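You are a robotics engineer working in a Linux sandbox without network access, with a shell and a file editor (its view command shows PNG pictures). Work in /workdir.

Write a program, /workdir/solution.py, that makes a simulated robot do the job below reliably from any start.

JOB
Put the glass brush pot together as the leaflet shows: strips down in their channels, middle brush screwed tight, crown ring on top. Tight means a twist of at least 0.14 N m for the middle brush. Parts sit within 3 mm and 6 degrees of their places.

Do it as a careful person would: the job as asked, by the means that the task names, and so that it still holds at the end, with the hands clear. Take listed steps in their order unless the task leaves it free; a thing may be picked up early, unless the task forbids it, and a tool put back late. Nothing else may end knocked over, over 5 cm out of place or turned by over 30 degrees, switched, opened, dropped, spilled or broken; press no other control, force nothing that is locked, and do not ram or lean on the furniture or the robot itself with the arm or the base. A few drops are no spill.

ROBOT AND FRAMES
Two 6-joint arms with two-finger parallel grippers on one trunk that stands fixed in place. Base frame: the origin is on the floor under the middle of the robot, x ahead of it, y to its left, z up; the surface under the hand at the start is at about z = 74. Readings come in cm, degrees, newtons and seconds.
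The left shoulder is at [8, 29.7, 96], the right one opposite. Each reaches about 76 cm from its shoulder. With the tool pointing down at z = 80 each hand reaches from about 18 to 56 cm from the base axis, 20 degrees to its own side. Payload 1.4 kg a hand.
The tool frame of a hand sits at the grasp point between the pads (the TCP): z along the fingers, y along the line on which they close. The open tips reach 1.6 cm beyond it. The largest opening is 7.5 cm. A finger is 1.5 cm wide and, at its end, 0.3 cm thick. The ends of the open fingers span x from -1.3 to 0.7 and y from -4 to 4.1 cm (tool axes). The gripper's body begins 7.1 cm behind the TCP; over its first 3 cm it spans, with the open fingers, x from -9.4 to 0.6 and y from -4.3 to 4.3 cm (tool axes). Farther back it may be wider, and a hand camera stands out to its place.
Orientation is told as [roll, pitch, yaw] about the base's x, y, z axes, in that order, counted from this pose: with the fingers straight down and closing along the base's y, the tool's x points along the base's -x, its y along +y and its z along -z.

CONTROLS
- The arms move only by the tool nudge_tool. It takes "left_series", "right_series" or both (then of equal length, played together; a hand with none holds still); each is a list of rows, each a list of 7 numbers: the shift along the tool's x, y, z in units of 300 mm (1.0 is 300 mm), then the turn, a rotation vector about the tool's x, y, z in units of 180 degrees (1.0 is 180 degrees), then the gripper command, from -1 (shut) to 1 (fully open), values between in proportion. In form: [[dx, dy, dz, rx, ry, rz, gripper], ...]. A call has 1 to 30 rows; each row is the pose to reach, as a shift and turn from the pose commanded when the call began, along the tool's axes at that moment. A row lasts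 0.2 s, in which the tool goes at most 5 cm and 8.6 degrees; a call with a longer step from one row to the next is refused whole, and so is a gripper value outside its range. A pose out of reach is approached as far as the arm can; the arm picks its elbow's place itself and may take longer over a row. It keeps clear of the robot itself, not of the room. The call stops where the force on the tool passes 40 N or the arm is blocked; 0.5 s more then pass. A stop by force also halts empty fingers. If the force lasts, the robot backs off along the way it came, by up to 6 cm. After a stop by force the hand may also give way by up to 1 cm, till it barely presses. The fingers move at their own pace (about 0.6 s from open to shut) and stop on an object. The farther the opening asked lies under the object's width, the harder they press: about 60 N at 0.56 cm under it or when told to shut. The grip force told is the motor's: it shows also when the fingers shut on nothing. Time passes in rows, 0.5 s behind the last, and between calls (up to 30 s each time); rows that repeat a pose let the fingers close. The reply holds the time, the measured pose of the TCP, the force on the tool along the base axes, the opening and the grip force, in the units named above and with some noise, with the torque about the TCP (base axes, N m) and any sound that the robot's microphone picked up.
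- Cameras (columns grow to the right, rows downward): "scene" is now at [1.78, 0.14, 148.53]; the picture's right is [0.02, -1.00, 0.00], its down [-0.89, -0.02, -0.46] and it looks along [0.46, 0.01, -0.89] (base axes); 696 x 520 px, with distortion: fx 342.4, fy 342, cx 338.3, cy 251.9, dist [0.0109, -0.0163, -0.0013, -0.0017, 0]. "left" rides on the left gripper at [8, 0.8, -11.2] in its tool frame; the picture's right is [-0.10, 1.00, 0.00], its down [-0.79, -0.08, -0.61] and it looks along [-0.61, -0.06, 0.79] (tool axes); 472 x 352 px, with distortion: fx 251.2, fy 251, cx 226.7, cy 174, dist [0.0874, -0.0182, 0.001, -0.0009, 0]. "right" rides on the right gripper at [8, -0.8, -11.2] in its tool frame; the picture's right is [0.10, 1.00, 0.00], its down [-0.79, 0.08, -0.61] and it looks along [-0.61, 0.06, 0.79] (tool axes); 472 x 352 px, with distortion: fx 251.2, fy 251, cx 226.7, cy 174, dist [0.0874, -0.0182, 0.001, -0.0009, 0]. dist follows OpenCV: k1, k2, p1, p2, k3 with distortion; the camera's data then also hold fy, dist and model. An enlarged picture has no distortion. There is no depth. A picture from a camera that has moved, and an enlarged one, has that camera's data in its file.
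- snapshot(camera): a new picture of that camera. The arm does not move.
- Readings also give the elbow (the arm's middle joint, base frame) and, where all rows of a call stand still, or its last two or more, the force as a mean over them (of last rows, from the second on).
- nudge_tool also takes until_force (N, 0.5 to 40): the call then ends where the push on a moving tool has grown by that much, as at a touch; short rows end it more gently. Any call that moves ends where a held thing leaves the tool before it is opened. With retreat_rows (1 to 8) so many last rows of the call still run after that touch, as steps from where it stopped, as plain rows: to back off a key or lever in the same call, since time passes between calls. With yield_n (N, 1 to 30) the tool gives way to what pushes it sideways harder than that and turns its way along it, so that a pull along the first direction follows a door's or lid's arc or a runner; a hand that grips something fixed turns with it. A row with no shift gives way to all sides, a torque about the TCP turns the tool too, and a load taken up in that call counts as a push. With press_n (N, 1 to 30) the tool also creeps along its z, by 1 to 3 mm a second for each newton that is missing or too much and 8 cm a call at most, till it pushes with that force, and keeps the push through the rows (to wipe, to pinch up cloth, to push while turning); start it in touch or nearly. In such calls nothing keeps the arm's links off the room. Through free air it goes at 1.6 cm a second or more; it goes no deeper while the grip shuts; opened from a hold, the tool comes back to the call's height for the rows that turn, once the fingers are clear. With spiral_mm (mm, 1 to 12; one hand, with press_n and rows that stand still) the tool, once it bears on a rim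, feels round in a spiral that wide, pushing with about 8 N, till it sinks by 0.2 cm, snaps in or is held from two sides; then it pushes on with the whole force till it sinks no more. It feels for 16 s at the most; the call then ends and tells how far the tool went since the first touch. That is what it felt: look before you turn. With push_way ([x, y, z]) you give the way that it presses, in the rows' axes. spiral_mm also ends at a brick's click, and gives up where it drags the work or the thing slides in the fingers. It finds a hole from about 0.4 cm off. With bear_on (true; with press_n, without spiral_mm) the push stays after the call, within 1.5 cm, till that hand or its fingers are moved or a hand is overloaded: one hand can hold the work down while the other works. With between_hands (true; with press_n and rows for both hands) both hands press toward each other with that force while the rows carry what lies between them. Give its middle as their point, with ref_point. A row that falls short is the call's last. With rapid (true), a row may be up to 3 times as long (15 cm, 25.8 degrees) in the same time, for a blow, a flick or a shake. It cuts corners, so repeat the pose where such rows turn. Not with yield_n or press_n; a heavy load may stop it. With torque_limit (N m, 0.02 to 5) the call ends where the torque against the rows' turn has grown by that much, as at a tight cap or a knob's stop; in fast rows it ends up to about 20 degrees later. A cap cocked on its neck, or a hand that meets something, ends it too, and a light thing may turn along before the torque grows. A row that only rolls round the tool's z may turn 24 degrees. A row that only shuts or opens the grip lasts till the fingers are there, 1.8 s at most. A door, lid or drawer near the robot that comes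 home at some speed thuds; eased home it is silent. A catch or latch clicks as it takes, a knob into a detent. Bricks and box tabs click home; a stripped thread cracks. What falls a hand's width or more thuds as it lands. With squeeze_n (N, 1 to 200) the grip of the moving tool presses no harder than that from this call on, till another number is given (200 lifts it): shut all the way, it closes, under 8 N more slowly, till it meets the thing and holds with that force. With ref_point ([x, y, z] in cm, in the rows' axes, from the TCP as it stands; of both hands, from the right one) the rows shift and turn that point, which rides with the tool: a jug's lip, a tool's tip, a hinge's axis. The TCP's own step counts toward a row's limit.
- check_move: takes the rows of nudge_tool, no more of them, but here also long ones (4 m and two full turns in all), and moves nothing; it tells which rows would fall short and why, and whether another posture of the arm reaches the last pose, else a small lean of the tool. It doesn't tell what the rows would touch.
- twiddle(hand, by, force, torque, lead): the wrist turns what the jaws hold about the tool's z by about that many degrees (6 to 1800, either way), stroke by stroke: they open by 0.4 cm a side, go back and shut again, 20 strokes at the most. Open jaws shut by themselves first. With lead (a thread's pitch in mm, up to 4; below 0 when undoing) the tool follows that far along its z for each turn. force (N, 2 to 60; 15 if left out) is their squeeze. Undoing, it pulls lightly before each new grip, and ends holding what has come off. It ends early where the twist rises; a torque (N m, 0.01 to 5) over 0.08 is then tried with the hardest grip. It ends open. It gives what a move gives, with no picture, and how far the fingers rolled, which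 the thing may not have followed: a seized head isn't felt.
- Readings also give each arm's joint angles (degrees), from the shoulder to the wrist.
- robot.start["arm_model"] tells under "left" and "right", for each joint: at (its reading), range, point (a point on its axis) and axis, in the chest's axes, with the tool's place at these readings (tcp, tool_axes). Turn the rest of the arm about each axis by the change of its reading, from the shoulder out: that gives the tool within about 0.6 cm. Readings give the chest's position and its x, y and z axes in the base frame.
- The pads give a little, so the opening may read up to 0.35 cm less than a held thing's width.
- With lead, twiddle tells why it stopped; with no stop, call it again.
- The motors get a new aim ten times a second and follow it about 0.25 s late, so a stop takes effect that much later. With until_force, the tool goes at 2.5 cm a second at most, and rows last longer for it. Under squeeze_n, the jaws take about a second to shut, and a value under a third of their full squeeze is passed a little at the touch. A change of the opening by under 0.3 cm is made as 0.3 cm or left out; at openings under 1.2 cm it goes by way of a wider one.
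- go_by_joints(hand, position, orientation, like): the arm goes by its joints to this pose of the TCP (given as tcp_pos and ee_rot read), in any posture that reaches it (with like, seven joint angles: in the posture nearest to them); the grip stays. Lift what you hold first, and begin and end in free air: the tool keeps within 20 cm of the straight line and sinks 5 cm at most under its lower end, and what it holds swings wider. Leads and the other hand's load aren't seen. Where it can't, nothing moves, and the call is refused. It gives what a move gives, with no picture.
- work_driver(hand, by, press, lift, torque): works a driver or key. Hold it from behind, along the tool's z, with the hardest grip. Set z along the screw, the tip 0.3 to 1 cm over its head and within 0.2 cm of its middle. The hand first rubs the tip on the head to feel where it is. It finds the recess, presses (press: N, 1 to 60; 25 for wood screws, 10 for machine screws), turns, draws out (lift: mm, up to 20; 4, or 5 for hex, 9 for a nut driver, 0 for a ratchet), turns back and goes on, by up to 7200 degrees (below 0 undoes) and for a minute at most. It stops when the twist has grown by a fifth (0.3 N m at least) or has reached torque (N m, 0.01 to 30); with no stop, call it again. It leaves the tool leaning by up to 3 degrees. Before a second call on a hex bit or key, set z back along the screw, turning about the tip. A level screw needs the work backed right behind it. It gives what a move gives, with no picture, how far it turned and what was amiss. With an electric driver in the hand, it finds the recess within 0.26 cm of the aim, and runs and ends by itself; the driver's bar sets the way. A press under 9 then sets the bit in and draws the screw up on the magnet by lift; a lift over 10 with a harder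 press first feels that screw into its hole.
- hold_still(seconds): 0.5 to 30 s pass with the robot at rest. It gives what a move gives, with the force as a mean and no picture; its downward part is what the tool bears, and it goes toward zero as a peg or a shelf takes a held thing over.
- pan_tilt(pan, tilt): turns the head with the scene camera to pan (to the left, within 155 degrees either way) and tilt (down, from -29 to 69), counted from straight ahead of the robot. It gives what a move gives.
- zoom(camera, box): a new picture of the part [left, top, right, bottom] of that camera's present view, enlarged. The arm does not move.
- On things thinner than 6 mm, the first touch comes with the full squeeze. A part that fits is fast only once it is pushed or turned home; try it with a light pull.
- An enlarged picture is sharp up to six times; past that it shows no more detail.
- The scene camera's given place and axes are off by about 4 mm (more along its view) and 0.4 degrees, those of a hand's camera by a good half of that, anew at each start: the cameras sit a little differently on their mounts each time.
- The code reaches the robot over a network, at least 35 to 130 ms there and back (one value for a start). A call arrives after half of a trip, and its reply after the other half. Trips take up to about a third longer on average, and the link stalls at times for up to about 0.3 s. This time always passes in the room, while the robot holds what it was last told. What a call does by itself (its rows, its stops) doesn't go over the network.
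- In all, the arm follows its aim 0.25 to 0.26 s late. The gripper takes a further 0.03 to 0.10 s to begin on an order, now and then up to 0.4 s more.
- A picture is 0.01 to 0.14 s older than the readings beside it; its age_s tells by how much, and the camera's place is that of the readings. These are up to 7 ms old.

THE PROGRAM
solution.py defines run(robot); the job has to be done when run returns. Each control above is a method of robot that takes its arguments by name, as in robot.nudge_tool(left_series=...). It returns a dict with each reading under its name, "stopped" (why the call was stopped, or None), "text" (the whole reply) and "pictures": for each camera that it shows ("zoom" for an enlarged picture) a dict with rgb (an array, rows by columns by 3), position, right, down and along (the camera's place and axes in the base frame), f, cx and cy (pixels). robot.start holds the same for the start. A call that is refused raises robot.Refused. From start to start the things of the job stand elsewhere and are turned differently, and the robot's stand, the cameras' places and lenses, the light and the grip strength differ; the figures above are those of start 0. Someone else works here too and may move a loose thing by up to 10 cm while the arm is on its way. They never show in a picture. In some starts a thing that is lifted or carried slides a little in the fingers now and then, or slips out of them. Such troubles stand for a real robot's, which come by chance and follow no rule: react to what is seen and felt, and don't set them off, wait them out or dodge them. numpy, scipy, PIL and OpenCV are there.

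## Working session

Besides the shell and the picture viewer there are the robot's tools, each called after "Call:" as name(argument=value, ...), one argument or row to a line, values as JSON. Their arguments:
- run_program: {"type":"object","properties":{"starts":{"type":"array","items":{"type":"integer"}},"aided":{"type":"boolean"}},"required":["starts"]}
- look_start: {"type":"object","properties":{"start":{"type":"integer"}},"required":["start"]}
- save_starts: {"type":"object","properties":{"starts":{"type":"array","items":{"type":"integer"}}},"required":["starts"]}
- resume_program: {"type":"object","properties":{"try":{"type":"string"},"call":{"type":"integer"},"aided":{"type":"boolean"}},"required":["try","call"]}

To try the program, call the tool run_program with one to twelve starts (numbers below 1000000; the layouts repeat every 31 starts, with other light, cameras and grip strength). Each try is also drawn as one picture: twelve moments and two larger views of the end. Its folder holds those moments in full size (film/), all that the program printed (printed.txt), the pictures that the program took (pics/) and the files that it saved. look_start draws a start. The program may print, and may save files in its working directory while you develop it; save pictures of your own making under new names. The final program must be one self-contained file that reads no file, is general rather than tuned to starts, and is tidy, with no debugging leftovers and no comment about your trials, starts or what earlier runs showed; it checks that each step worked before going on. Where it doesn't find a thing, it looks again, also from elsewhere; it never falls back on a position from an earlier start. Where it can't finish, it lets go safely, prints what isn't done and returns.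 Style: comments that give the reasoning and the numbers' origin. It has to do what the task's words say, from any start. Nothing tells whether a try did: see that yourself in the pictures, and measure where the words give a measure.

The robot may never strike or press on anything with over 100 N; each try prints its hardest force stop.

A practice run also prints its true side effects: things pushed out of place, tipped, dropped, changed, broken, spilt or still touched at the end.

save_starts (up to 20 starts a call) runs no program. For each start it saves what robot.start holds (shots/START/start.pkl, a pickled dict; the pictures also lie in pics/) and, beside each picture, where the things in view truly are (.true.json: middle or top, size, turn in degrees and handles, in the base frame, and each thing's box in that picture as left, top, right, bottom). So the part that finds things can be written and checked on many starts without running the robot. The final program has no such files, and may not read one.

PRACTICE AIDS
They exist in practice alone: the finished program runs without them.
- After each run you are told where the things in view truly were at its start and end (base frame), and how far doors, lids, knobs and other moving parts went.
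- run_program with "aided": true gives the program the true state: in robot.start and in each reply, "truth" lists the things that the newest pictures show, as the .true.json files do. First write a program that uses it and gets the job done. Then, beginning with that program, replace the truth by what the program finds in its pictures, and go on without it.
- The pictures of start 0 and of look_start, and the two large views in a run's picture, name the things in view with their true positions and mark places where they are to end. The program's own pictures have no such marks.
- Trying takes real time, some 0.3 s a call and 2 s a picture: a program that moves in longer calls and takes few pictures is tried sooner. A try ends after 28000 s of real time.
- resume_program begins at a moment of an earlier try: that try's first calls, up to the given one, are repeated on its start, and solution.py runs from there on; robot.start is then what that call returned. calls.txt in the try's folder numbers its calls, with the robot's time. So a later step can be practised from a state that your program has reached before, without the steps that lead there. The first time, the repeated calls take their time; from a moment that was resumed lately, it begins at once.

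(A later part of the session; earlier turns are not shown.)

```bash
cd /workdir; cat dev/wrap.py; cat src/g_plan.py
```

```text
# ---- development wrapper
import pickle, time as _time, traceback
np.set_printoptions(precision=2,suppress=True,linewidth=200)
_LOG=[];_T0=_time.time();_C0=_time.process_time();_STATE={'calls':0,'truth':None,'t':0,'pics':0}
def say(*a):
    line=f'[{_STATE["calls"]} t{_STATE["t"]:.0f} r{_time.time()-_T0:.0f} c{_time.process_time()-_C0:.0f}] '+' '.join(f'{x:.2f}' if isinstance(x,(float,np.floating)) else str(x) for x in a)
    open('trace.txt','a').write(line+'\n')
def _pack(p): return dict(rgb=p.raw,f=p.focal,cx=p.centre[0],cy=p.centre[1],pose=p.pose.copy(),balance=p.balance,blockers=p.blockers,joints=p.joints,play=p.play,n=p.n)
_pinit=Picture.__init__
def _init(self,data,pose,balance,blockers):
    _pinit(self,data,pose,balance,blockers);self.raw=cv2.imencode('.jpg',np.asarray(data['rgb']),[cv2.IMWRITE_JPEG_QUALITY,98,cv2.IMWRITE_JPEG_SAMPLING_FACTOR,cv2.IMWRITE_JPEG_SAMPLING_FACTOR_444])[1];self.balance=balance;self.n=_STATE['calls']
Picture.__init__=_init
def keep(kind,**kw):
    with open('log.pkl','ab') as f: pickle.dump(dict(kind=kind,n=_STATE['calls'],truth=_STATE['truth'],**kw),f)
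class _Proxy:
    def __init__(s,r): s._r=r;s.start=r.start;s.Refused=r.Refused
    def __getattr__(s,name):
        f=getattr(s._r,name)
        def g(**kw):
            r=f(**kw);_STATE['calls']+=1;_STATE['t']=r.get('t',_STATE['t'])
            if r.get('truth'): _STATE['truth']=r['truth']
            extra=[l for l in r['text'].split('\n') if l.strip() and l.split(':')[0] not in r and 'allow a turn' not in l and 'pics/' not in l and not l.startswith(('chest','head pan'))]
            if name not in('zoom','snapshot') and (r.get('stopped') or extra): say('   !',name,r.get('stopped'),' | '.join(extra)[:300])
            _STATE['last']=r
            return r
        return g
def _things(ts): return [(_name(t.part),t.pose.copy()) for t in ts]
def _name(p): return [k for k in('POT','STRIP','BRUSH','RING','LEAFLET','STRIP_TRAY','RING_TRAY') if globals()[k] is p][0]
def _bench(b): return dict(pot=b.pot.pose,furniture=_things(b.furniture),cloth=[(c.low,c.high) for c in b.cloth],loose=_things(b.loose),seated=_things(b.seated))
def _state(rig): return dict(bench=_bench(rig.bench),head=rig.head,arms=[dict(errors=a.errors,joints=a.joints,aim=a.aim,gap=a.gap,opening=a.opening,grasp=a.grasp,part=a.part and _name(a.part),mount=a.mount,play=a.play) for a in rig.arms])
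def _hook(cls,name):
    def deco(f):
        old=getattr(cls,name)
        setattr(cls,name,lambda self,*a,**k:f(old,self,*a,**k))
    return deco
def _tw(a,b):
    t=to_twist(inverse(a)@b);return f'{t[:3]} {np.degrees(t[3:]).round(1)}'
def _gname(p,w): return 'w%.1f z%.1f lean%.0f'%(w,placed(p,[(0,0,.9)])[0,2],np.degrees(np.arccos(-p[2,2])))
@_hook(Arm,'calibrate')
def _(old,self,picture,pot,seen,cov):
    old(self,picture,pot,seen,cov)
    keep('cal',arm=self.name,sighting=self.sightings[-1],pot=pot)
    if len(self.sightings)>4: say('cal',self.name,len(self.sightings),'before',_tw(pot,seen),'after',_tw(pot,self.camera(picture.joints,picture.play)@inverse(picture.pose)@seen))
@_hook(Surveyor,'locate')
def _(old,self,rough,pictures):
    f=old(self,rough,pictures)
    keep('locate',part=_name(rough.part),rough=rough.pose,pictures=[_pack(p) for p in pictures],bench=_bench(self.bench),pose=f and f.pose,seen=f and f.seen)
    say('located',_name(rough.part),*([None] if f is None else (placed(f.pose,[rough.part.middle])[0],'z',f.pose[:3,2],'x',f.pose[:3,0],'share',f.share,'like',f.likeness)))
    return f
@_hook(Surveyor,'recognise')
def _(old,self,part,pictures,expected,covariance,*a,**k):
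    f=old(self,part,pictures,expected,covariance,*a,**k)
    keep('recognise',part=_name(part),expected=expected,covariance=covariance,pictures=[_pack(p) for p in pictures],pose=f.pose,seen=f.seen,**_state(self.rig))
    say('  recog',_name(part),_tw(expected,f.pose),'share',f.share,f.counts,'like',f.likeness,'sd',np.sqrt(np.diag(f.covariance))[:3])
    return f
@_hook(Rig,'send')
def _(old,self,arm,path,**k):
    aim,q=arm.aim.copy(),arm.joints.copy();s=old(self,arm,path,**k)
    keep('send',arm=arm.name,aim0=aim,q0=q,path=np.array(path),q=arm.joints.copy(),force=arm.force,torque=arm.torque,gap=arm.gap,opening=arm.opening,stopped=s,options=k,held=bool(arm.part),t=_STATE['t'])
    return s
@_hook(Rig,'reach')
def _(old,self,arm,tool,*a,**k):
    n=_STATE['calls'];_STATE['miss']=[]
    try: return old(self,arm,tool,*a,**k)
    finally: say('  reach',arm.name,_STATE['calls']-n,'calls, off',(arm.tool-tool)[:3,3],distance(arm.tool,tool)[1],'F',arm.force,'misses',_STATE['miss'])
@_hook(Job,'take')
def _(old,self,hold,thing,rough=False):
    say('TAKE','ROUGH roll %.0f'%np.degrees(np.arctan2(hold.pose[1,1],hold.pose[0,1])) if rough else '',hold.arm.name,_name(thing.part),placed(thing.pose,[thing.part.middle])[0],_gname(hold.pose,hold.width),'open',hold.opening,'q',hold.arm.solve(thing.pose@hold.pose).round())
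    keep('take',hold=hold.pose,pose=thing.pose,**_state(self.rig))
    old(self,hold,thing,rough);say('  gap',hold.arm.gap)
    if rough: self.rig.picture(hold.arm,thing.corners,2.0)
@_hook(Job,'enter')
def _(old,self,arm,entry):
    _STATE['entry']=entry
    try: r=old(self,arm,entry);say('  ENTERED' if r else '  MISSED');return r
    finally: _STATE['entry']=None
@_hook(Rig,'steer')
def _(old,self,arm,tool):
    spot=arm.grasp if arm.part else np.eye(4);_STATE.setdefault('miss',[]).append(round(float(distance(tool@spot,arm.tool@spot)[0]),2))
    r=old(self,arm,tool)
    if _STATE.get('entry') is not None: say('    step',(inverse(_STATE['entry'])@arm.tool@arm.grasp)[:3,3])
    return r
@_hook(Planner,'choose')
def _(old,self,part,free):
    keep('choose',part=_name(part),free=list(free),mishaps=list(self.mishaps),**_state(self.rig));return old(self,part,free)
@_hook(Surveyor,'sight_pot')
def _(old,self,arm,picture):
    r=old(self,arm,picture)
    if r is None: say('  POT NOT SEEN',arm.name);keep('nopot',pictures=[_pack(picture)],**_state(self.rig))
    return r
def _tr(word):
    return [{k:v for k,v in t.items() if k not in('box','size','boxes')} for t in (_STATE['truth'] or []) if word in str(t.get('name',t))]

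def _b(word): return [(t['centre'],t['yaw'],t['tilt']) for t in (_STATE['truth'] or []) if word in t['name']]
def _terr(rig,part,pose):
    T=[t for t in (_STATE['truth'] or []) if part.name in t['name']];P=[t for t in (_STATE['truth'] or []) if t['name']=='brush pot']
    if not T or not P: return ''
    c=placed(pose,[part.middle])[0];c[:2]+=np.array(P[0]['centre'][:2])-rig.bench.pot.pose[:2,3]
    return min((c-t['centre'] for t in T),key=length)
@_hook(Surveyor,'see_held')
def _(old,self,arm,*a):
    r=old(self,arm,*a);say('  held off seat',_tw(_STATE['seat'],r[0].pose),'vs truth',_terr(self.rig,arm.part,r[0].pose));return r
@_hook(Job,'put_in')
def _(old,self,arm,seat,release):
    say('LINE UP',arm.name,seat[:3,3],'q',arm.solve(shift(z=arm.part.entry)@seat@inverse(arm.grasp)).round())
    _STATE['seat']=shift(z=arm.part.entry)@seat;old(self,arm,seat,release);say('  released at',release)
_search=search
def search(model,pictures,expected,*a):
    f=_search(model,pictures,expected,*a)
    if model is not POT:
        _STATE.setdefault('seats',[]).append('%.2f/%d/%.2f'%(f.share,f.count,(inverse(expected)@f.pose)[2,3]));_STATE['seatpic']=pictures[0]
    return f
@_hook(Surveyor,'find_seated')
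def _(old,self,part):
    _STATE['seats']=[];r=old(self,part);say('SEATS',part.name,r,*_STATE['seats']);keep('seats',part=_name(part),pictures=[_pack(_STATE['seatpic'])],**_state(self.rig));return r
@_hook(Job,'lay_down')
def _(old,self): say('LAY DOWN');return old(self)
_print=print
def print(*a): say('PRINT',*a);_print(*a)
_run=run
def run(robot):
    try: _run(_Proxy(robot))
    except Exception: say(traceback.format_exc());raise
    finally: say('done')
@_hook(Surveyor,'pot_now')
def _(old,self,sh):
    global fit
    _fit=fit;got=[]
    def f2(*a,**k): got.append(_fit(*a,**k));return got[-1]
    fit=f2
    try: r=old(self,sh)
    finally: fit=_fit
    say('  pot now',_tw(self.bench.pot.pose,got[0].pose),'share',got[0].share,'tried',got[0].tried);return r

@_hook(Job,'sweep')
def _(old,self,thing,arm,start,end):
    say('SWEEP',arm.name,placed(thing.pose,[STRIP.middle])[0],'z',thing.pose[:3,2],'tip',placed(inverse(thing.pose)@start,[(0,0,1.6)])[0],'way',(end-start)[:3,3],'dir',start[:3,2],'q',arm.solve(start).round())
    old(self,thing,arm,start,end)


# ---------------------------------------------------------------- choosing grips

STANDOFF = 6.0  # a hand comes to a grip, and leaves it, this far along its fingers
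LIFT = 7.0      # takes a part over the holders, and the brush off its peg
WIDE = 4.0      # the fingers open this much more than its width to leave a part on the table
SWEEP = 6.0     # length of a stroke that pushes a strip along the table
HANDY = 36.0    # this far from its foot, an arm can close its hand from all sides
HOVER = 2.0     # above its entry a part is first looked at


class Hold:
    """An arm's grip on a part, and how wide its fingers open for it."""

    def __init__(self, arm, pose, width, opening):
        self.arm, self.pose, self.width, self.opening = arm, pose, width, opening


class Planner:
    """Rates grips by the room that they leave. Scores are points, and -inf where a grip can't be had."""

    def __init__(self, rig):
        self.rig, self.bench = rig, rig.bench
        self.mishaps = []  # tool poses at which something went wrong
        self.places_known = {}

    def gaps(self, arm, tools, openings, blocks):
        """The arm's least gap at each pose; beyond the fingers it has to keep 0.6 cm more."""
        balls = arm.balls(arm.solve(tools), np.broadcast_to(openings, tools.shape[:-2]))
        balls[..., 3] += 0.6 * (balls[..., 3] > 1)
        return np.minimum(room(blocks, balls), own_gap(balls) + 1.2)

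    def ease(self, arm, tools):
        """Up to three points for joints far from their ends all along a way (the second axis)."""
        least = joint_room(arm.solve(tools)).min(1)
        return np.where(least > 3, np.minimum(least, 15) / 5, -np.inf)

    def dread(self, tools):
        """Points off for being near an earlier mishap."""
        points = np.zeros(tools.shape[:-2])
        for mishap in self.mishaps:
            cm, degrees = distance(mishap, tools)
            points += 3 * np.exp(-(cm / 3) ** 2 - (degrees / 35) ** 2)
        return points

    def picks(self, arm, thing, grips):
        """For each of the grips, the score of picking the thing up, and the best way to do so."""
        part, blocks = thing.part, self.bench.blocks(without=thing)
        poses = (part.turns[:, None] @ grips.poses).reshape(-1, 4, 4)
        tools, widths = thing.pose @ poses, np.tile(grips.widths, len(part.turns))
        way = tools[:, None] @ shift(z=-np.array([0, 1.5, 3.5, STANDOFF]))
        scores = self.ease(arm, np.concatenate([way, shift(z=LIFT) @ tools[:, None]], 1))
        scores[room([], placed_balls(tools, hand_balls(widths))) < 0] = -np.inf
        # The fingers open as wide as there is room for, by up to 1.2 cm a side, with 0.4 to spare.
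        spare, live = np.zeros(len(tools)), np.flatnonzero(scores > -np.inf)
        for side in (0.2, 0.6, 1.1, 1.6):
            gaps = self.gaps(arm, way[live], widths[live, None] + 2 * side, blocks).min(1, initial=9)
            if side == 0.2:
                scores[live] += 5 * np.minimum(gaps, 0.35)
            live = live[gaps > 0]
            spare[live] = side
        scores = np.where(spare > 0.2, scores + 2.5 * spare - self.dread(tools) - 6 * thing.doubt, -np.inf)
        # What lies under something else had better wait.
        above = [block for other in self.bench.loose if other is not thing for block in other.blocks]
        if room(above, placed_balls(shift(z=np.array([1.5, 3.0])) @ thing.pose, part.balls)).min() < -0.2:
            scores -= 4
        # Between equals, the nearer arm takes it.
        scores -= length(thing.pose[:3, 3] - arm.foot[:3, 3]) / 40
        count = len(grips.poses)
        best = scores.reshape(-1, count).argmax(0) * count + np.arange(count)
        holds = [Hold(arm, poses[k], widths[k], widths[k] + 2 * max(spare[k] - 0.4, 0.4)) for k in best]
        return scores[best] - grips.costs, holds

    def places(self, arm, part, seats, poses, widths):
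        """For seats (rows) and grips (columns), the score of putting the part in, and the height to let go at."""
        heights = np.unique(np.minimum([0.0, 0.7, 1.5, 2.5, 4.0, 6.0], part.drop))
        blocks = self.bench.blocks(loose=False) + [tube(-1.6, 1.6, Pot.FLOOR, 4.2).at(self.bench.pot.pose)] * (part is RING)
        tools = (seats[:, None] @ poses).reshape(-1, 4, 4)
        widths = np.tile(widths, len(seats))
        way = shift(z=np.linspace(part.drop, part.entry + HOVER + 0.5, 3)) @ tools[:, None]
        scores, release = np.full((2, len(tools)), -np.inf)
        ease = self.ease(arm, way)
        live = np.flatnonzero(ease > -np.inf)
        live = live[self.gaps(arm, way[live], widths[live, None], blocks).min(1, initial=9) > 0.2]
        for height in heights[::-1]:
            out = shift(z=height) @ tools[live, None] @ shift(z=-np.array([0, 2.0, STANDOFF]))
            points = np.minimum(ease[live], self.ease(arm, out))
            live, out, points = (values[points > -np.inf] for values in (live, out, points))
            free = self.gaps(arm, out, widths[live, None] + 1.2, blocks).min(1, initial=9) > 0.15
            live = live[free]
            scores[live], release[live] = points[free] - 0.5 * height, height
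        # It helps if the head sees the entry past the hand.
        for index in np.flatnonzero(scores > -np.inf) if part is STRIP else ():
            entry = placed(seats[index // len(poses)], [(0, 0, part.entry), (0, 0, part.entry + 3)])
            scores[index] -= blocked(self.rig.head[:3, 3], entry, arm.balls(arm.solve(way[index, -1]), 2.0)).mean()
        return scores.reshape(len(seats), -1), release.reshape(len(seats), -1)

    def all_places(self, arm, part):
        """places for all seats and grips of a part; they are worked out anew only if the pot has moved."""
        seats, grips = self.bench.pot.pose @ part.seats, part.grips
        key = arm, part, self.bench.pot.pose.tobytes()
        if key not in self.places_known:
            self.places_known[key] = self.places(arm, part, seats, grips.poses, grips.widths)[0]
        return self.places_known[key] - self.dread(seats[:, None] @ grips.poses)

    def choose(self, part, free):
        """Which loose part to take next, how, and for which of the free seats; None if none can be gripped."""
        things, grips = self.bench.known(part), part.grips
        options = {}
        for arm in self.rig.arms:
            onward = self.all_places(arm, part)[free]
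            if part is STRIP:
                # Passing it to the other hand costs four points, and passing it back again as many more.
                others = self.all_places(self.rig.other(arm), part)[free] - grips.costs
                passed = np.where(grips.partners, others[:, None], -np.inf).max(2)
                onward = np.maximum(np.maximum(onward, passed - 4), -9)
            for row, thing in enumerate(things):
                scores, holds = self.picks(arm, thing, grips)
                for column, totals in enumerate(scores + onward):
                    if totals.max() > options.get((row, column), (-np.inf,))[0]:
                        options[row, column] = totals.max(), holds[totals.argmax()]
        if not options:
            return None
        # Seats are dealt out so that the sum is best, and then the surest pair goes first.
        table = np.full((len(things), len(free)), -50.0)
        for pair, (score, _) in options.items():
            table[pair] = score
        row, column = max(zip(*linear_sum_assignment(table, maximize=True)), key=lambda pair: table[pair])
        return things[row], options[row, column][1], free[column]

    def choose_roughly(self, least):
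        """A loose strip and a rough grip on it that scores more than the least; or None."""
        choice = None
        for thing in self.bench.known(STRIP):
            for arm in self.rig.arms:
                scores, holds = self.picks(arm, thing, STRIP.rough_grips)
                if scores.max() > least:
                    least, choice = scores.max(), (thing, holds[scores.argmax()])
        return choice

    def sweeps(self, arm, thing):
        """Scores and poses (start, middle, end) of random strokes by which shut fingers push a strip to a handier place."""
        blocks, balls = self.bench.blocks(without=thing), placed_balls(thing.pose, STRIP.balls)
        x, y, _ = balls[:, :3].mean(0) - arm.foot[:3, 3]
        outward = np.degrees(np.arctan2(y, x))
        spots, heights, askew, slants, turns, rolls = self.rig.random.uniform(
            (1.5, 0.6, -50, 0, -50, -120), (11.5, 1.5, 50, 65, 50, 120), (6000, 6)).T
        ways = spin(Z, outward + askew + 180 * (np.hypot(x, y) > HANDY))[:, :3, X]
        tips = placed(thing.pose, np.outer(spots, UP) + (STRIP.middle[X], 0, 0))
        tips[:, Z] = thing.corners[:, Z].min() + heights
        tools = shift(*tips.T) @ spin(Z, outward + turns) @ spin(Y, -slants) @ spin(Z, rolls) @ TOOL_DOWN @ shift(z=-FINGERTIP)
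        # The fingers come down as near behind the strip as they can without touching it.
        behind, near = np.full(len(tools), 1.5), np.ones(len(tools), bool)
        for _ in range(12):
            hands = placed_balls((shift(*-behind * ways.T) @ tools)[near], hand_balls(0.0))
            near[near] = room(thing.blocks, hands, 0) < 0.4
            behind += 0.4 * near
        strokes = shift(*(np.array([0, SWEEP / 2, SWEEP]) - behind[:, None]) * ways.T[..., None]) @ tools[:, None]
        points = self.ease(arm, np.concatenate([strokes, shift(z=LIFT) @ strokes], 1))
        live = np.flatnonzero((points > -np.inf) & ~near)
        # Pushed off its middle, a rod also turns: its radius of gyration is 3.7 cm.
        levers = (spots[live, None] - STRIP.middle[Z]) / 3.7
        moves = (SWEEP - 1) * (1 + levers * (STRIP.balls[:, Z] - STRIP.middle[Z]) / 3.7) / (1 + levers ** 2)
        left = room(blocks, balls + moves[..., None] * np.c_[ways, 0 * spots][live, None], 0)
        gaps = self.gaps(arm, strokes[live], 0.0, blocks).min(1, initial=9)
        # The lower and nearer the fingertips, the surer they catch the strip.
        scores = points[live] + np.minimum(left, 2) + 2 * np.minimum(gaps, 1) - behind[live] - 2 * heights[live]
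        free = (gaps > 0.2) & (left > min(room(blocks, balls, 0), 0) - 0.1) & (abs(ways[live] @ thing.pose[:3, Z]) < 0.7)
        return (scores - self.dread(strokes[live, 0]))[free], strokes[live[free]]

    def choose_sweep(self):
        """A loose strip, an arm, and the start and end of its best stroke; or None."""
        best, choice = -np.inf, None
        for thing in self.bench.known(STRIP):
            for arm in self.rig.arms:
                scores, strokes = self.sweeps(arm, thing)
                if scores.max(initial=-np.inf) > best:
                    best, choice = scores.max(), (thing, arm, *strokes[scores.argmax(), ::2])
        return choice

    def seat_for(self, arm, free, wanted):
        """The seat that the arm can put its part in as it holds it, and the height to let go at; or None."""
        seats = self.bench.pot.pose @ arm.part.seats[free]
        scores, release = self.places(arm, arm.part, seats, inverse(arm.grasp)[None], np.array([arm.gap]))
        scores = scores[:, 0] - self.dread(seats @ inverse(arm.grasp)) + 2 * (np.array(free) == wanted)
        best = scores.argmax()
        return (free[best], release[best, 0]) if scores[best] > (-2 if arm.part is STRIP else -np.inf) else None

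    def meeting(self, giver, free, wanted):
        """Where the giver is to hold its part, and how the other hand takes it there."""
        part, taker, grips = giver.part, self.rig.other(giver), giver.part.grips
        scores = (self.all_places(taker, part)[free] + 2 * (np.array(free) == wanted)[:, None]).max(0)
        # A grip that fits no seat is still of use: the first hand can then take the part back another way.
        scores = np.maximum(scores, -12) - grips.costs
        out = shift(z=-np.array([0, 2.0, STANDOFF]))
        given = placed_balls(inverse(giver.grasp) @ out, hand_balls(np.full(3, giver.gap + 2.0)))
        coming = placed_balls(grips.poses[:, None] @ out, hand_balls(np.tile(grips.widths[:, None] + 2.4, 3)))
        for balls in (given, coming):
            balls[..., 3] += 0.5 * (balls[..., 3] > 1)
        gaps = np.array([min(ball_gap(given[0], balls).min(), ball_gap(given, balls[0]).min()) for balls in coming])
        scores = np.where(gaps > 0.5, scores + np.minimum(gaps, 2.5), -np.inf)
        # The hands meet above the table, so that nothing falls far, and not above the pot.
        random, blocks = self.rig.random, self.bench.blocks()
        middles = random.uniform((32, -12, TABLE + 10), (56, 32, TABLE + 26), (12000, 3))
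        middles = middles[length((middles - self.bench.pot.pose[:3, 3])[:, :2]) > 14]
        poses = frame(Rotation.random(len(middles), random).as_matrix(), middles) @ shift(*-part.middle)
        giving = self.ease(giver, (poses @ inverse(giver.grasp))[:, None] @ out[::2])
        poses, giving = poses[giving > 0], giving[giving > 0]
        for grip in [grip for grip in np.argsort(-scores)[:60] if scores[grip] > -np.inf]:
            tools = poses @ grips.poses[grip]
            points = giving + self.ease(taker, tools[:, None] @ out[::2]) - self.dread(tools) - poses[:, 2, 3] / 15
            for best in [best for best in np.argsort(-points)[:40] if points[best] > -np.inf]:
                arms = [arm.balls(arm.solve(tool @ out[::2]), 4.0)
                        for arm, tool in ((giver, poses[best] @ inverse(giver.grasp)), (taker, tools[best]))]
                apart = min(ball_gap(a[:, None, :11], b).min() for a, b in (arms, arms[::-1]))
                clear = min(room(blocks, np.vstack(arms)).min(), room(blocks, placed_balls(poses[best], part.balls)))
                if min(apart, clear, own_gap(np.vstack(arms)).min() + 2) > 2.5:
                    return poses[best], Hold(taker, grips.poses[grip], grips.widths[grip], grips.widths[grip] + 2.4)
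        raise Setback("the hands find no way to meet")

    def resting_place(self, arm):
        """The tool's pose that lays the arm's part down just above a free spot of the table."""
        part, random, blocks = arm.part, self.rig.random, self.bench.blocks()
        poses = shift(*random.uniform((31, -42), (54, 42), (9000, 2)).T) @ spin(Z, random.uniform(0, 360, 9000))
        poses = poses @ random.choice([rest for rest in part.rests if part is RING or rest[Z, Z] < 0.1], 9000)
        poses = poses @ shift(*-part.middle)
        poses[:, Z, 3] += TABLE + 1.0 - placed(poses, part.corners)[..., Z].min(-1)
        tools = poses @ inverse(arm.grasp)
        way = np.stack([tools, tools @ shift(z=-STANDOFF), shift(z=LIFT) @ tools], 1)
        # The fingers are side by side, and open so wide that a part can't stay wedged between them.
        live = np.flatnonzero((self.ease(arm, way) > 1) & (abs(tools[:, Z, Y]) < 0.35))[:1000]
        gaps = np.minimum(self.gaps(arm, way[live], arm.gap + WIDE, blocks).min(1, initial=9) * 3,
                          room(blocks, placed_balls(poses[live], part.balls), floor=0))
        if not len(live) or gaps.max() < 0:
            raise Setback(f"there is no place to lay the {part.name} down")
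        away = length((placed(poses[live], [part.middle])[:, 0] - arm.foot[:3, 3])[:, :2])
        return tools[live[np.where(gaps < 0, -np.inf, np.minimum(gaps, 4) - abs(away - HANDY) / 4).argmax()]]

    def stroke(self, brush):
        """The arm that can turn the seated brush farthest at one go, and its tool's poses along that stroke."""
        grips, blocks, strokes = BRUSH.grips, self.bench.blocks(without=brush), []
        clockwise = shift(z=BRUSH.THREAD / 2) @ self.bench.pot.pose @ BRUSH.seats[::-1]
        for arm in self.rig.arms:
            for grip, cost in zip(grips.poses, grips.costs):
                tools = clockwise @ grip
                way = tools[:, None] @ shift(z=-np.array([0, STANDOFF]))
                points = self.ease(arm, way) - self.dread(tools)
                live = np.flatnonzero(points > -np.inf)
                points[live[self.gaps(arm, way[live], 5.5, blocks).min(1, initial=9) < 0.3]] = -np.inf
                for steps in (12, 9, 6, 4):
                    windows = (np.arange(len(tools))[:, None] + np.arange(steps + 1)) % len(tools)
                    best = windows[points[windows].min(1).argmax()]
                    # The steeper the hand, the smaller the circle that it has to go round.
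                    strokes.append((points[best].min() + steps - 3 * cost - 2 * grip[2, 2], arm, tools[best]))
        score, arm, tools = max(strokes, key=lambda stroke: stroke[0])
        if score == -np.inf:
            raise Setback("no hand can turn the middle brush")
        return arm, tools
```

```bash
cd /workdir; cat dev/fake.py; time ./py dev/fake.py 017_start1 -v 2>&1 | tail -40
```

```text
"""Offline stand-in: ideal kinematics, vision stubbed. usage: fake.py run..."""
import os,sys,glob,pickle
os.makedirs('/tmp/fake',exist_ok=True)
for f in sorted(glob.glob('/workdir/src/[a-z]_*.py'))+['/workdir/dev/wrap.py']: exec(compile(open(f).read(),f,'exec'))
os.chdir('/tmp/fake')
_print=__import__('builtins').print
def say(*a): 
    if VERBOSE or str(a[0]).startswith(('SETB','Trace','RES','PRINT','LAY')): _print(f'[{_STATE["calls"]} t{_STATE["t"]:.0f} c{_time.process_time()-_C0:.0f}]',*a)
def keep(*a,**k): pass
VERBOSE='-v' in sys.argv
class Fake:
    class Refused(Exception): pass
    def __init__(s):
        s.start=pickle.load(open('/workdir/shots/0/start.pkl','rb'));s.t=0;s.width={'left':0,'right':0}
        s.pose={n:frame(Rotation.from_euler('xyz',s.start[n+'_ee_rot'],degrees=True).as_matrix(),s.start[n+'_tcp_pos'])@TOOL_DOWN for n in('left','right')};s.gap={'left':7.5,'right':7.5}
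    def reply(s):
        r=dict(t=s.t,stopped=None,text='',pictures={})
        for n,p in s.pose.items():
            r.update({n+'_tcp_pos':p[:3,3],n+'_ee_rot':Rotation.from_matrix((p@TOOL_DOWN)[:3,:3]).as_euler('xyz',degrees=True),n+'_contact_force':[0,0,0],n+'_wrist_torque':[0,0,0],n+'_finger_gap':s.gap[n]})
        return r
    def nudge_tool(s,**k):
        for n in('left','right'):
            rows=k.get(n+'_series')
            if rows:
                rows=np.array(rows);assert len(rows)<=30 and np.isfinite(rows).all()
                P=s.pose[n]@from_twist(np.c_[rows[:,:3]*30,rows[:,3:6]*np.pi]);Q=np.concatenate([s.pose[n][None],P])
                cm,dg=distance(Q[:-1],Q[1:]);m=3 if k.get('rapid') else 1
                assert cm.max()<=5*m and dg.max()<=8.6*m,(cm,dg)
                s.pose[n]=P[-1];s.gap[n]=max(3.75*(rows[-1,6]+1),s.width[n]);s.t+=.2*len(rows)+.6
        r=s.reply()
        if 'torque_limit' in k:
            s.turns=getattr(s,'turns',0)+1
            if s.turns>2:
                for n in('left','right'):
                    if k.get(n+'_series'): s.pose[n]=Q[1]
                r=s.reply();r['stopped']='torque'
        return r
    def hold_still(s,**k): return s.reply()
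    def zoom(s,camera,box):
        return dict(text='',pictures={'zoom':dict(rgb=np.zeros((20,20,3),np.uint8),f=100,cx=10,cy=10)})
class _F:
    def __init__(s,p): s.pose=p;s.seen=[p,p];s.share=1;s.likeness=30;s.count=100;s.counts=[50,np.random.randint(60)];s.covariance=np.eye(6)*1e-4;s.merit=40
Surveyor.recognise=lambda self,part,pictures,expected,*a,**k:_F(expected)
Surveyor.sight_pot=lambda self,arm,picture:picture.pose
Surveyor.update=lambda self,part,count:self.rig.park()
Surveyor.settle_in=lambda self:None
Surveyor.pot_now=lambda self,sh:self.bench.pot.pose
def _fs(self,part):
    self.rig.park();return [i for i,s in enumerate(self.bench.pot.pose@part.seats[:part.count]) if not any(t.part is part and length(t.pose[:3,3]-s[:3,3])<1 for t in self.bench.seated)]
Surveyor.find_seated=_fs
@_hook(Job,'close_on')
def _(old,self,arm,tool,width,sq): self.rig.robot._r.width[arm.name]=width[1] if width[0]==width[1] else 0.35;return old(self,arm,tool,width,sq)
def logs(path):
    out=[]
    with open(f'/workdir/runs/{path}/log.pkl','rb') as f:
        while True:
            try: out.append(pickle.load(f))
            except EOFError: return out
def mkjob(r):
    L=logs(r);e=[e for e in L if e['kind'] in('end','choose')][0];d=e['bench'];job=Job(_Proxy(Fake()));b=job.bench;th=lambda l:[Thing(globals()[n],p) for n,p in l]
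    b.pot=Thing(POT,d['pot']);b.furniture=th(d['furniture']);b.cloth=[Block(*c) for c in d['cloth']];b.loose=th(d['loose']);job.rig.head=e['head']
    if r[:3]<='012':
        for t in [b.pot]+b.loose: t.pose=shift(z=.25)@t.pose
    for t in b.loose: t.pose=shift(z=max(0,TABLE-t.corners[:,2].min()))@t.pose
    job.rig.park(blocks=[PLATE,MAST,UNEXPLORED]);return job
if __name__=='__main__':
  for r in [a for a in sys.argv[1:] if a[0]!='-']:
    job=mkjob(r)
    try: job.do()
    except Exception: say(traceback.format_exc())
    say('RESULT',r,len(job.bench.seated))
[228 t308 c47]   reach right 1 calls, off [ 0.11 -0.09  0.  ] 0.13004176225752068 F [0 0 0] misses []
[229 t308 c47]   gap 2.4
[233 t315 c48] TAKE  left STRIP [42.53 23.68 96.17] w1.3 z12.2 lean15 open 3.7 q [  30.   21.   58. -144.  -78.  111.]
[237 t318 c48]   reach left 1 calls, off [-0.    0.07  0.  ] 0.12995061869075641 F [0 0 0] misses []
[238 t320 c48]   reach left 1 calls, off [0.   0.08 0.  ] 0.1300790367547701 F [0 0 0] misses []
[239 t321 c48]   gap 1.3
[242 t327 c48] LAY DOWN
[242 t327 c48] PRINT Setback: there is no place to lay the strip down.
Setback: there is no place to lay the strip down.
[244 t337 c49] TAKE  right STRIP [49.2  20.89 98.94] w2.4 z3.0 lean150 open 4.8 q [  33.   64.  -26. -144.   50.  -73.]
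[248 t342 c49]   reach right 1 calls, off [ 0.1 -0.1 -0. ] 0.13004975729199023 F [0 0 0] misses []
[249 t343 c49]   reach right 1 calls, off [ 0.11 -0.1  -0.  ] 0.13004975729759527 F [0 0 0] misses []
[250 t344 c49]   gap 2.4
[255 t355 c50] TAKE  left STRIP [52.14 21.85 85.18] w2.4 z12.2 lean105 open 4.8 q [  10.   33.   45. -134.  -22.   96.]
[259 t358 c50]   reach left 1 calls, off [ 0.   0.1 -0. ] 0.12995682445924459 F [0 0 0] misses []
[260 t360 c50]   reach left 1 calls, off [ 0.01  0.11 -0.  ] 0.12995682445363557 F [0 0 0] misses []
[261 t361 c50]   gap 2.4
[266 t369 c51] LAY DOWN
[272 t381 c53] PRINT No strip is to be found within reach.
No strip is to be found within reach.
[272 t381 c53] Traceback (most recent call last):
  File "/workdir/dev/fake.py", line 69, in <module>
    try: job.do()
         ~~~~~~^^
  File "/workdir/src/h_job.py", line 30, in do
    self.persist(step, setbacks)
    ~~~~~~~~~~~~^^^^^^^^^^^^^^^^
  File "/workdir/src/h_job.py", line 39, in persist
    return step()
  File "/workdir/src/h_job.py", line 28, in <lambda>
    for step, setbacks in ((lambda: self.fit_all(STRIP), 20), (lambda: self.fit_all(BRUSH), 8),
                                    ~~~~~~~~~~~~^^^^^^^
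  File "/workdir/src/h_job.py", line 184, in fit_all
    wanted = None if self.holder else self.pick_up(part, free)
                                      ~~~~~~~~~~~~^^^^^^^^^^^^
  File "/workdir/src/h_job.py", line 136, in pick_up
    raise Impasse
Impasse

[272 t381 c53] RESULT 017_start1 5
real	0m55.834s
user	0m39.684s
sys	0m16.923s
```

```bash
cd /workdir; ./py dev/fake.py 017_start1 -v 2>&1 | grep -v "reach\|held off\|step" | cut -c1-200 | head -70
```

```text
[2 t5 c5] TAKE  left STRIP [32.1  16.63 75.14] w1.3 z12.2 lean75 open 3.7 q [  2.  29.  40. -61. -14.  81.]
[7 t11 c6]   gap 1.3
[8 t12 c6] LINE UP left [ 56.83 -10.65  75.8 ] q [ -35.   38.   -9. -104.  -16.   -4.]
[30 t33 c9]   ENTERED
[33 t39 c9]   released at 0.0
[35 t45 c11] TAKE  left STRIP [43.49 22.6  77.05] w2.4 z12.2 lean90 open 4.800000000000001 q [-13.  43.  -4. -50.   5.   4.]
[40 t51 c11]   gap 2.4
[41 t53 c11] LINE UP left [ 45.26 -12.37  75.8 ] q [ -58.   30.   22. -141.   36.    0.]
[58 t67 c14]   ENTERED
[61 t72 c14]   released at 1.5
[63 t79 c14] TAKE  left STRIP [52.34 14.38 75.27] w1.3 z12.2 lean90 open 3.7 q [ -7.  67. -39. -22.   1.  81.]
[68 t85 c15]   gap 1.3
[69 t87 c15] LINE UP left [50.55 -8.17 75.8 ] q [ -56.   42.    1. -133.   65.    0.]
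[86 t103 c19]   ENTERED
[89 t107 c19]   released at 2.5
[91 t113 c20] TAKE  right STRIP [45.76  0.96 75.67] w3.1 z5.7 lean135 open 5.5 q [  41.   41.   26. -112.  -16.  -40.]
[97 t121 c23]   gap 3.1
[99 t126 c24] TAKE  left STRIP [47.89 19.92 84.05] w1.3 z12.2 lean60 open 3.7 q [  6.  45. -16. -38. -29.  38.]
[105 t132 c24]   gap 1.3
[109 t140 c24] LINE UP left [ 46.25 -19.04  75.8 ] q [-50.  40. -24. -76.  -1.  -1.]
[130 t157 c32]   ENTERED
[133 t163 c32]   released at 0.0
[135 t168 c32] TAKE  left STRIP [57.73 27.38 75.68] w1.3 z12.0 lean120 open 3.7 q [  5.  68. -37. -57. -33.   1.]
[140 t175 c32]   gap 1.3
[143 t182 c33] TAKE  right STRIP [43.98 15.58 87.18] w2.4 z3.1 lean75 open 4.8 q [  62.   49.    0. -123.  -62.  -32.]
[150 t191 c34]   gap 2.4
[154 t200 c35] TAKE  left STRIP [35.   -0.35 92.79] w3.1 z8.9 lean90 open 5.5 q [ -62.    3.   53. -114.   16.  -83.]
[162 t209 c36]   gap 3.1
[165 t214 c36] LINE UP left [ 52.53 -21.52  75.8 ] q [ -61.   76.  -58. -108.   70.    0.]
[182 t230 c39]   ENTERED
[185 t234 c39]   released at 6.0
[188 t242 c43] TAKE ROUGH roll 150 left STRIP [58.18 -1.5  75.87] w2.3 z12.4 lean75 open 4.661192008768394 q [-27.  63. -26. -67. -10. -94.]
[193 t249 c43]   gap 0.35
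[196 t255 c43] TAKE  right STRIP [40.41 29.76 84.61] w2.4 z3.1 lean120 open 4.8 q [  54.   60.   -5. -131.   -2.  -74.]
[203 t264 c44]   gap 2.4
[207 t271 c45] TAKE  left STRIP [36.99 20.76 88.05] w1.3 z12.2 lean15 open 3.7 q [ 31.  28.  56. -69. -75. 109.]
[213 t278 c45]   gap 1.3
[217 t285 c45] LAY DOWN
[217 t285 c45] PRINT Setback: there is no place to lay the strip down.
Setback: there is no place to lay the strip down.
[219 t295 c46] TAKE  right STRIP [42.31 24.07 90.06] w2.4 z3.0 lean150 open 4.8 q [  39.   64.  -17. -126.   47.  -91.]
[225 t303 c46]   gap 2.4
[230 t314 c47] TAKE  left STRIP [46.92 27.63 86.19] w2.4 z12.2 lean105 open 4.8 q [  25.   45.   22. -108.  -66.   61.]
[236 t321 c48]   gap 2.4
[240 t328 c48] LAY DOWN
[246 t342 c50] Traceback (most recent call last):
  File "/workdir/dev/fake.py", line 69, in <module>
    try: job.do()
         ~~~~~~^^
  File "/workdir/src/h_job.py", line 30, in do
    ~~~~~~~~~~~~^^^^^^^^^^^^^^^^
  File "/workdir/src/h_job.py", line 39, in persist
  File "/workdir/src/h_job.py", line 28, in <lambda>
                                    ~~~~~~~~~~~~^^^^^^^
  File "/workdir/src/h_job.py", line 184, in fit_all
    wanted = None if self.holder else self.pick_up(part, free)
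                                      ~~~~~~~~~~~~^^^^^^^^^^^^
  File "/workdir/src/h_job.py", line 136, in pick_up
    raise Impasse
Impasse

[246 t342 c50] RESULT 017_start1 5
```

```bash
cd /workdir; cat src/d_parts.py
```

```text
# ---------------------------------------------------------------- the things, measured on enlarged pictures

ALL_ROUND = spin(Z, np.arange(0, 360, 10))


def flat_outline(eye, points, normals):
    """Outline of a level face, from its edge points and the directions out of the face."""
    outward = unit(np.cross(np.cross(normals, UP), points - eye))
    return points, outward * np.sign((outward * normals).sum(1))[:, None]


def circle(radius, z, angles):
    """Edge points of a level circle; a radius below zero makes it a hole's edge."""
    around = spin(Z, angles)[:, :3, 0]
    return around * abs(radius) + z * UP, around * np.sign(radius)


class Pot:
    """Origin in the middle of the rim, x toward one of the six channels."""
    RIM = 87.0
    SLOT = 6.75    # radius of a channel's slot, which is 0.5 deep and 2.5 wide
    FLOOR = -11.2
    POST = 3.3     # top of the post
    grain = 0.09
    blocks = [tube(6.2, 7.8, -13, 0), tube(-8.8, 8.8, -13, FLOOR), tube(-0.6, 0.6, FLOOR, POST)]

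    def __init__(self):
        edges = [circle(7.8, 0, np.arange(0, 60, 3.0)), circle(-7.4, 0, np.linspace(15, 45, 10))]
        # Half a channel's top face, as (from, to, outward, points): the slot's back and side,
        # the lip's two faces and end, and the channel's outer side.
        for start, end, normal, count in [
                ((7.0, 0.15), (7.0, 1.05), (-1, 0), 4), ((6.68, 1.25), (6.9, 1.25), (0, -1), 2),
                ((6.2, 0.98), (6.2, 1.42), (-1, 0), 3), ((6.5, 0.95), (6.5, 1.12), (1, 0), 2),
                ((6.37, 0.8), (6.37, 0.8), (0, -1), 1), ((6.35, 1.56), (7.05, 1.56), (0, 1), 4)]:
            points = np.c_[np.linspace(start, end, count), np.zeros(count)]
            normals = np.tile((*normal, 0), (count, 1))
            edges += [(points * (1, side, 1), normals * (1, side, 1)) for side in (1, -1)]
        six = spin(Z, np.arange(0, 360, 60))
        self.edges = [placed(six, np.vstack(column)).reshape(-1, 3) for column in zip(*edges)]
        self.rim = circle(7.8, 0, np.arange(0, 360, 30))[0]
        self.corners = tube(0, 7.8, self.FLOOR, 0).corners()

    def outline(self, eye):
        return [(lit_teal, *flat_outline(eye, *self.edges))]


class Grips:
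    """Ways to hold a part: the tool's poses in the part's frame, the widths held, and what speaks against each.

    A pinch is (frame, width, cost): the fingers close along the frame's y, and lean about it.
    """

    def __init__(self, part, pinches, leans):
        # The fingertips, whose middle is at x = -0.1, pass the pinched spot by 0.7 or, where that is too deep, 0.35.
        poses, widths, costs = map(np.array, zip(*[
            (spot @ spin(Y, lean) @ TOOL_DOWN @ spin(Z, flip) @ shift(0.1, 0, past - FINGERTIP), width, cost + more)
            for spot, width, cost in pinches for lean in leans for flip in (0, 180) for past, more in ((0.7, 0), (0.35, 1))]))
        shut, wide = (room(part.blocks, placed_balls(poses, hand_balls(widths + more)), -np.inf) for more in (0.3, 2.0))
        # The open fingers arrive up to 0.4 off, and mustn't then come down on the part itself.
        free = (shut > 0) & (wide > 0.35)
        self.poses, self.widths, self.costs = poses[free], widths[free], (costs + 4 * np.maximum(0.6 - wide, 0))[free]

    @cached_property
    def partners(self):
        """Which two grips two hands can have at once, roughly: every fifth ball stands for the hand."""
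        hands = placed_balls(self.poses, hand_balls(self.widths + 2.4)[:, ::5]).astype(np.float32)
        return np.array([ball_gap(hand, hands) > 2.2 for hand in hands])


def rolled_pinches(blocks, z, rolls, cost):
    """Pinches across the blocks at that z, with the hand rolled against their faces.

    One pad then meets an edge, and the other finger's tip a face. The deeper and narrower, the surer.
    """
    section = np.vstack([np.stack(np.meshgrid(*np.linspace(block.low, block.high, 21).T[:2], [z]), -1).reshape(-1, 3)
                         for block in blocks])
    for roll in rolls:
        x, y, _ = placed(spin(Z, -roll), section).T
        edge = max(x[y.argmin()], x[y.argmax()])
        for depth in (0.3, 0.9):
            met = y[x > edge - depth - 0.7]
            yield spin(Z, roll) @ shift(edge - depth, (met.min() + met.max()) / 2, z), np.ptp(met), cost + np.ptp(met) - 2 * depth


class Part:
    """A thing that is searched for and may be gripped.

    blocks are its shape as an obstacle, balls its shape as a load, skins its colours, rests the
    attitudes that it may be found in, and strides how far a search steps (cm, rad; its own axes).
    seats are its places in the pot's frame; it meets the pot at entry cm above them, and may be
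    let go from drop cm above them. A likeness under faint (square cm) is no sign of it, a clear
    view bears out the share clear of its outline, and watched_from is the range of elevations
    from which it is best seen going in.
    """
    count = 1
    floor = TABLE + 0.2  # between the bare table and a tray's floor
    headings = (0, 360)
    grain = 0.09             # how closely its outline follows the model's
    twins = ()               # other poses, in its own frame, in which it looks much the same
    turns = np.eye(4)[None]  # turns about its z that make no difference

    def __init__(self):
        self.corners = np.vstack([block.corners() for block in self.blocks])
        self.corners = self.corners[ConvexHull(self.corners).vertices]
        self.middle = (self.corners.min(0) + self.corners.max(0)) / 2

    def apart(self, pose, other):
        """By how many cm two poses of the part differ, at the corner where it is most."""
        corners = self.corners * ((0, 0, 1) if len(self.turns) > 1 else 1)
        return length(placed(pose, corners) - placed(other, corners)).max()


class Strip(Part):
    """Origin at the blade's tip, z toward the head, x along the bristles."""
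    name, count = "strip", 6
    BLADE = Block((-0.2, -1.2, 0), (0.2, 1.2, 11.4))
    HEAD = Block((-0.52, -1.17, 11.38), (0.74, 1.17, 13.0))
    BRISTLES = Block((0.25, -0.95, 1.7), (2.9, 0.95, 10.1))
    blocks = [BLADE, HEAD, BRISTLES]
    balls = np.vstack([beads((0, y, 0.5), (0, y, 10.5), 0.5, 9) for y in (-0.7, 0.7)] + [
        beads((0.15, -0.5, 12.2), (0.15, 0.5, 12.2), 0.85, 2), beads((1.8, 0, 2.7), (1.8, 0, 9.1), 1.2, 5)])
    # On either edge, on its bristles or its back, propped up half way between, or upright.
    rests = np.concatenate([spin(Y, 90) @ spin(Z, [0, 0, 0, 90, 90, 90, 270, 270, 270, 180, 45, 135, 225, 315]),
                            spin(Y, 20) @ spin(Z, [0, 90, 180, 270])])
    strides = np.array([0.3, 0.3, 1.2, 0.07, 0.07, 0.3])
    twins = [shift(z=13.0) @ spin(X, 180), spin(Z, 90), spin(Z, -90)]
    seats = spin(Z, np.arange(0, 360, 60)) @ shift(Pot.SLOT, 0, Pot.FLOOR) @ spin(Z, 180)
    entry, drop, capture, astray = -Pot.FLOOR, 6.0, (0.08, 0.18), (0.42, 1.3)
    leeway, proud = spread((0.05, 0.05, 1.5), 0.3), 0.25
    faint, clear, watched_from = 3.0, 0.9, (25, 50)

    def __init__(self):
        super().__init__()
        tip = Block((-0.09, -0.85, 0), (0.09, 0.85, 0.01)).corners()[::2]
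        self.solids = [Solid(np.vstack([tip, Block((-0.2, -1.2, 0.8), (0.2, 1.2, 11.4)).corners()])),
                       Solid(self.HEAD.corners())]
        self.tufts = Solid(np.vstack([Block((0.21, -0.75, 1.7), (0.3, 0.75, 10.1)).corners()[[0, 1, 4, 5]],
                                      Block((2.8, -1.15, 1.5), (2.9, 1.15, 10.2)).corners()]))
        self.skins = [Skin(redness, [self.BLADE, self.HEAD], 0.95, screen=self.BRISTLES),
                      Skin(bristliness, [self.BRISTLES], 1.4, worth=0.5, screen=self.BLADE)]
        # By the head, either way; else by the blade's edges, or by its back and the bristles' ends.
        pinches = [(shift(0.11, 0, 12.25) @ spin(Z, 90), 1.3, 0.0), (shift(0.11, 0, 12.25), 2.4, 0.0)]
        for z in (9.0, 6.0, 3.0):
            pinches += [(shift(z=z), 2.4, 1.0), (shift(1.35, 0, z) @ spin(Z, 90), 3.1, 2.0)]
        self.grips = Grips(self, pinches, np.arange(-180, 180, 15))
        # Far out, a hand has to slant outward, and so can't close squarely on a strip that lies across its way.
        rolls = [roll for roll in np.arange(0, 360, 7.5) if roll % 90]
        pinches = [*rolled_pinches([self.HEAD], 12.25, rolls, 0.0),
                   *rolled_pinches([self.BLADE], 0.25, [roll for roll in rolls if 30 <= roll % 180 <= 150], 1.0)]
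        for z in (8.5, 3.5):
            pinches += rolled_pinches([self.BLADE, self.BRISTLES], z, rolls, 0.0)
        self.rough_grips = Grips(self, pinches, np.arange(45, 136, 15))

    def squared(self, grip, gap):
        """A rough grip once the fingers have rolled the strip flat to their pads; their gap tells which way."""
        axis = Y if 1.6 < gap < 2.5 else X
        spot, closing = placed(grip, [(0, 0, 1.0)])[0], grip[:3, Y]
        squared = turn_onto(closing, np.eye(3)[axis] * np.sign(closing[axis]), spot) @ grip
        squared[axis, 3] = 1.35 if gap > 2.5 else 0.0
        return squared

    def outline(self, eye):
        return [(redness, *joint_outline(eye, self.solids, [self.tufts]))]


class Brush(Part):
    """Origin at the mouth of its bore, z toward the knob."""
    name, turns = "middle brush", ALL_ROUND
    KNOB, STEM, BRISTLES = tube(-1.52, 1.52, 12.4, 15.4), tube(-1.15, 1.15, 0, 12.4), tube(-2.52, 2.52, 0.7, 11.3)
    blocks = [KNOB, STEM, BRISTLES]
    balls = np.vstack([beads((0, 0, 2.5), (0, 0, 9.7), 2.6, 4), [(0, 0, 1.0, 1.1), (0, 0, 13.9, 1.7)]])
    rests = spin(Y, [90, 90, 0])
    strides = np.array([0.5, 0.5, 0.7, 0.12, 0.12, 0.0])
    THREAD = 0.4  # it comes to rest this far above its seat, and is screwed the rest of the way
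    seats = ALL_ROUND @ shift(z=Pot.FLOOR)
    entry, drop, capture, astray = Pot.POST - Pot.FLOOR, 4.0, (0.15, 0.15), (1.1, 1.1)
    leeway, proud = spread((0.05, 0.05, 1.0), 0.2), 2 * THREAD
    faint, clear, grain, watched_from = 12.0, 0.6, 0.25, (5, 30)

    def __init__(self):
        super().__init__()
        self.knob, self.stem, self.bristles = (Solid(block.corners()) for block in self.blocks)
        self.skins = [Skin(yellowness, [self.KNOB], 1.0, worth=3.0), Skin(blackness, [self.BRISTLES], 1.6)]
        self.grips = Grips(self, [(shift(z=14.0), 3.0, 0.0)], np.arange(0, 120, 15))

    def outline(self, eye):
        return [(yellowness, *joint_outline(eye, [self.knob], [self.bristles, self.stem])),
                (bushiness, *joint_outline(eye, [self.stem, self.bristles], [self.knob]))]


class Ring(Part):
    """Origin in the middle of its top face."""
    name, turns = "crown ring", ALL_ROUND
    blocks = [tube(5.4, 8.3, -3.1, 0)]
    balls = np.c_[circle(6.85, -1.55, np.arange(0, 360, 15))[0], np.full(24, 1.6)]
    rests = np.eye(4)[None]
    floor = TABLE + 0.4
    strides = np.array([1.5, 1.5, 0.0, 0.0, 0.0, 0.0])
    seats = ALL_ROUND @ shift(z=2.25)  # on the strips' heads
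    entry, drop, capture, astray = 2.6, 0.0, (0.15, 0.15), (0.6, 0.6)
    leeway, proud = spread((0.3, 0.3, 0.6), (3, 3, 1)), 0.5
    faint, clear, watched_from = 25.0, 0.55, (25, 50)

    def __init__(self):
        super().__init__()
        # Both edges of the top face are chamfered by 0.4.
        self.edges = [np.vstack(column) for column in
                      zip(*(circle(radius, -0.4, np.arange(0, 360, 3.0)) for radius in (8.3, -5.4)))]
        self.skins = [Skin(whiteness, [tube(5.6, 8.1, -0.01, 0)], 1.2),
                      Skin(whiteness, [tube(3.5, 5.0, -0.31, -0.3), tube(8.7, 9.5, -0.31, -0.3)], 1.5, worth=-0.7)]
        self.grips = Grips(self, [(shift(6.85, 0, -0.9) @ spin(Z, 90), 2.9, 0.0)], np.arange(-50, 51, 10))

    def outline(self, eye):
        return [(brightness, *flat_outline(eye, *self.edges))]


class Tray(Part):
    """Origin on the table under its middle; y is its longer way, on which the fittings stand."""
    rests = np.eye(4)[None]
    strides = np.array([2.0, 2.0, 0.0, 0.0, 0.0, 0.15])

    def __init__(self, fittings):
        floor = Block((-12, -14, 0), (12, 14, 0.4))
        rims = [Block((-12, y - 0.3, 0), (12, y + 0.3, 0.9)) for y in (-13.7, 13.7)]
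        rims += [Block((x - 0.3, -14, 0), (x + 0.3, 14, 0.9)) for x in (-11.7, 11.7)]
        self.blocks = [floor] + rims + fittings
        self.fittings = fittings
        super().__init__()
        self.rim = Solid(Block((-12, -14, 0.2), (12, 14, 0.7)).corners(), 0.6)
        self.skins = [Skin(brownness, [Block((-12, -14, 0.5), (12, 14, 0.51))], 2.0),
                      Skin(bristliness, fittings, 1.2, worth=3.0)]

    def outline(self, eye):
        return [(brownness, *self.rim.outline(eye))]


class Leaflet(Part):
    """A white board that leans back; origin in the middle of its foot, y away from the reader."""
    LEAN = spin(X, -27.5)
    blocks = [Block((-21, 0, 0), (21, 0.5, 29.7)).at(LEAN)]
    rests = np.eye(4)[None]
    headings = (-130, -50)
    strides = np.array([3.0, 3.0, 0.0, 0.0, 0.0, 0.1])

    def __init__(self):
        super().__init__()
        beside = [Block((-21, 0, -3), (21, 0.01, -0.5)), Block((-24, 0, 0), (-21.5, 0.01, 15)),
                  Block((21.5, 0, 0), (24, 0.01, 15))]
        self.skins = [Skin(whiteness, self.blocks, 2.0),
                      Skin(whiteness, [block.at(self.LEAN) for block in beside], 2.0, worth=-1.0)]


POT, STRIP, BRUSH, RING, LEAFLET = Pot(), Strip(), Brush(), Ring(), Leaflet()
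STRIP_TRAY = Tray([Block((x - 1.6, y - 0.6, 0.4), (x + 1.6, y + 0.6, 4.4)) for x in (-6.9, 0, 6.9) for y in (-3.7, 7.8)])
RING_TRAY = Tray([Block((-6.5, -9.9, 0.4), (-5.5, -8.9, 5.4))])
```

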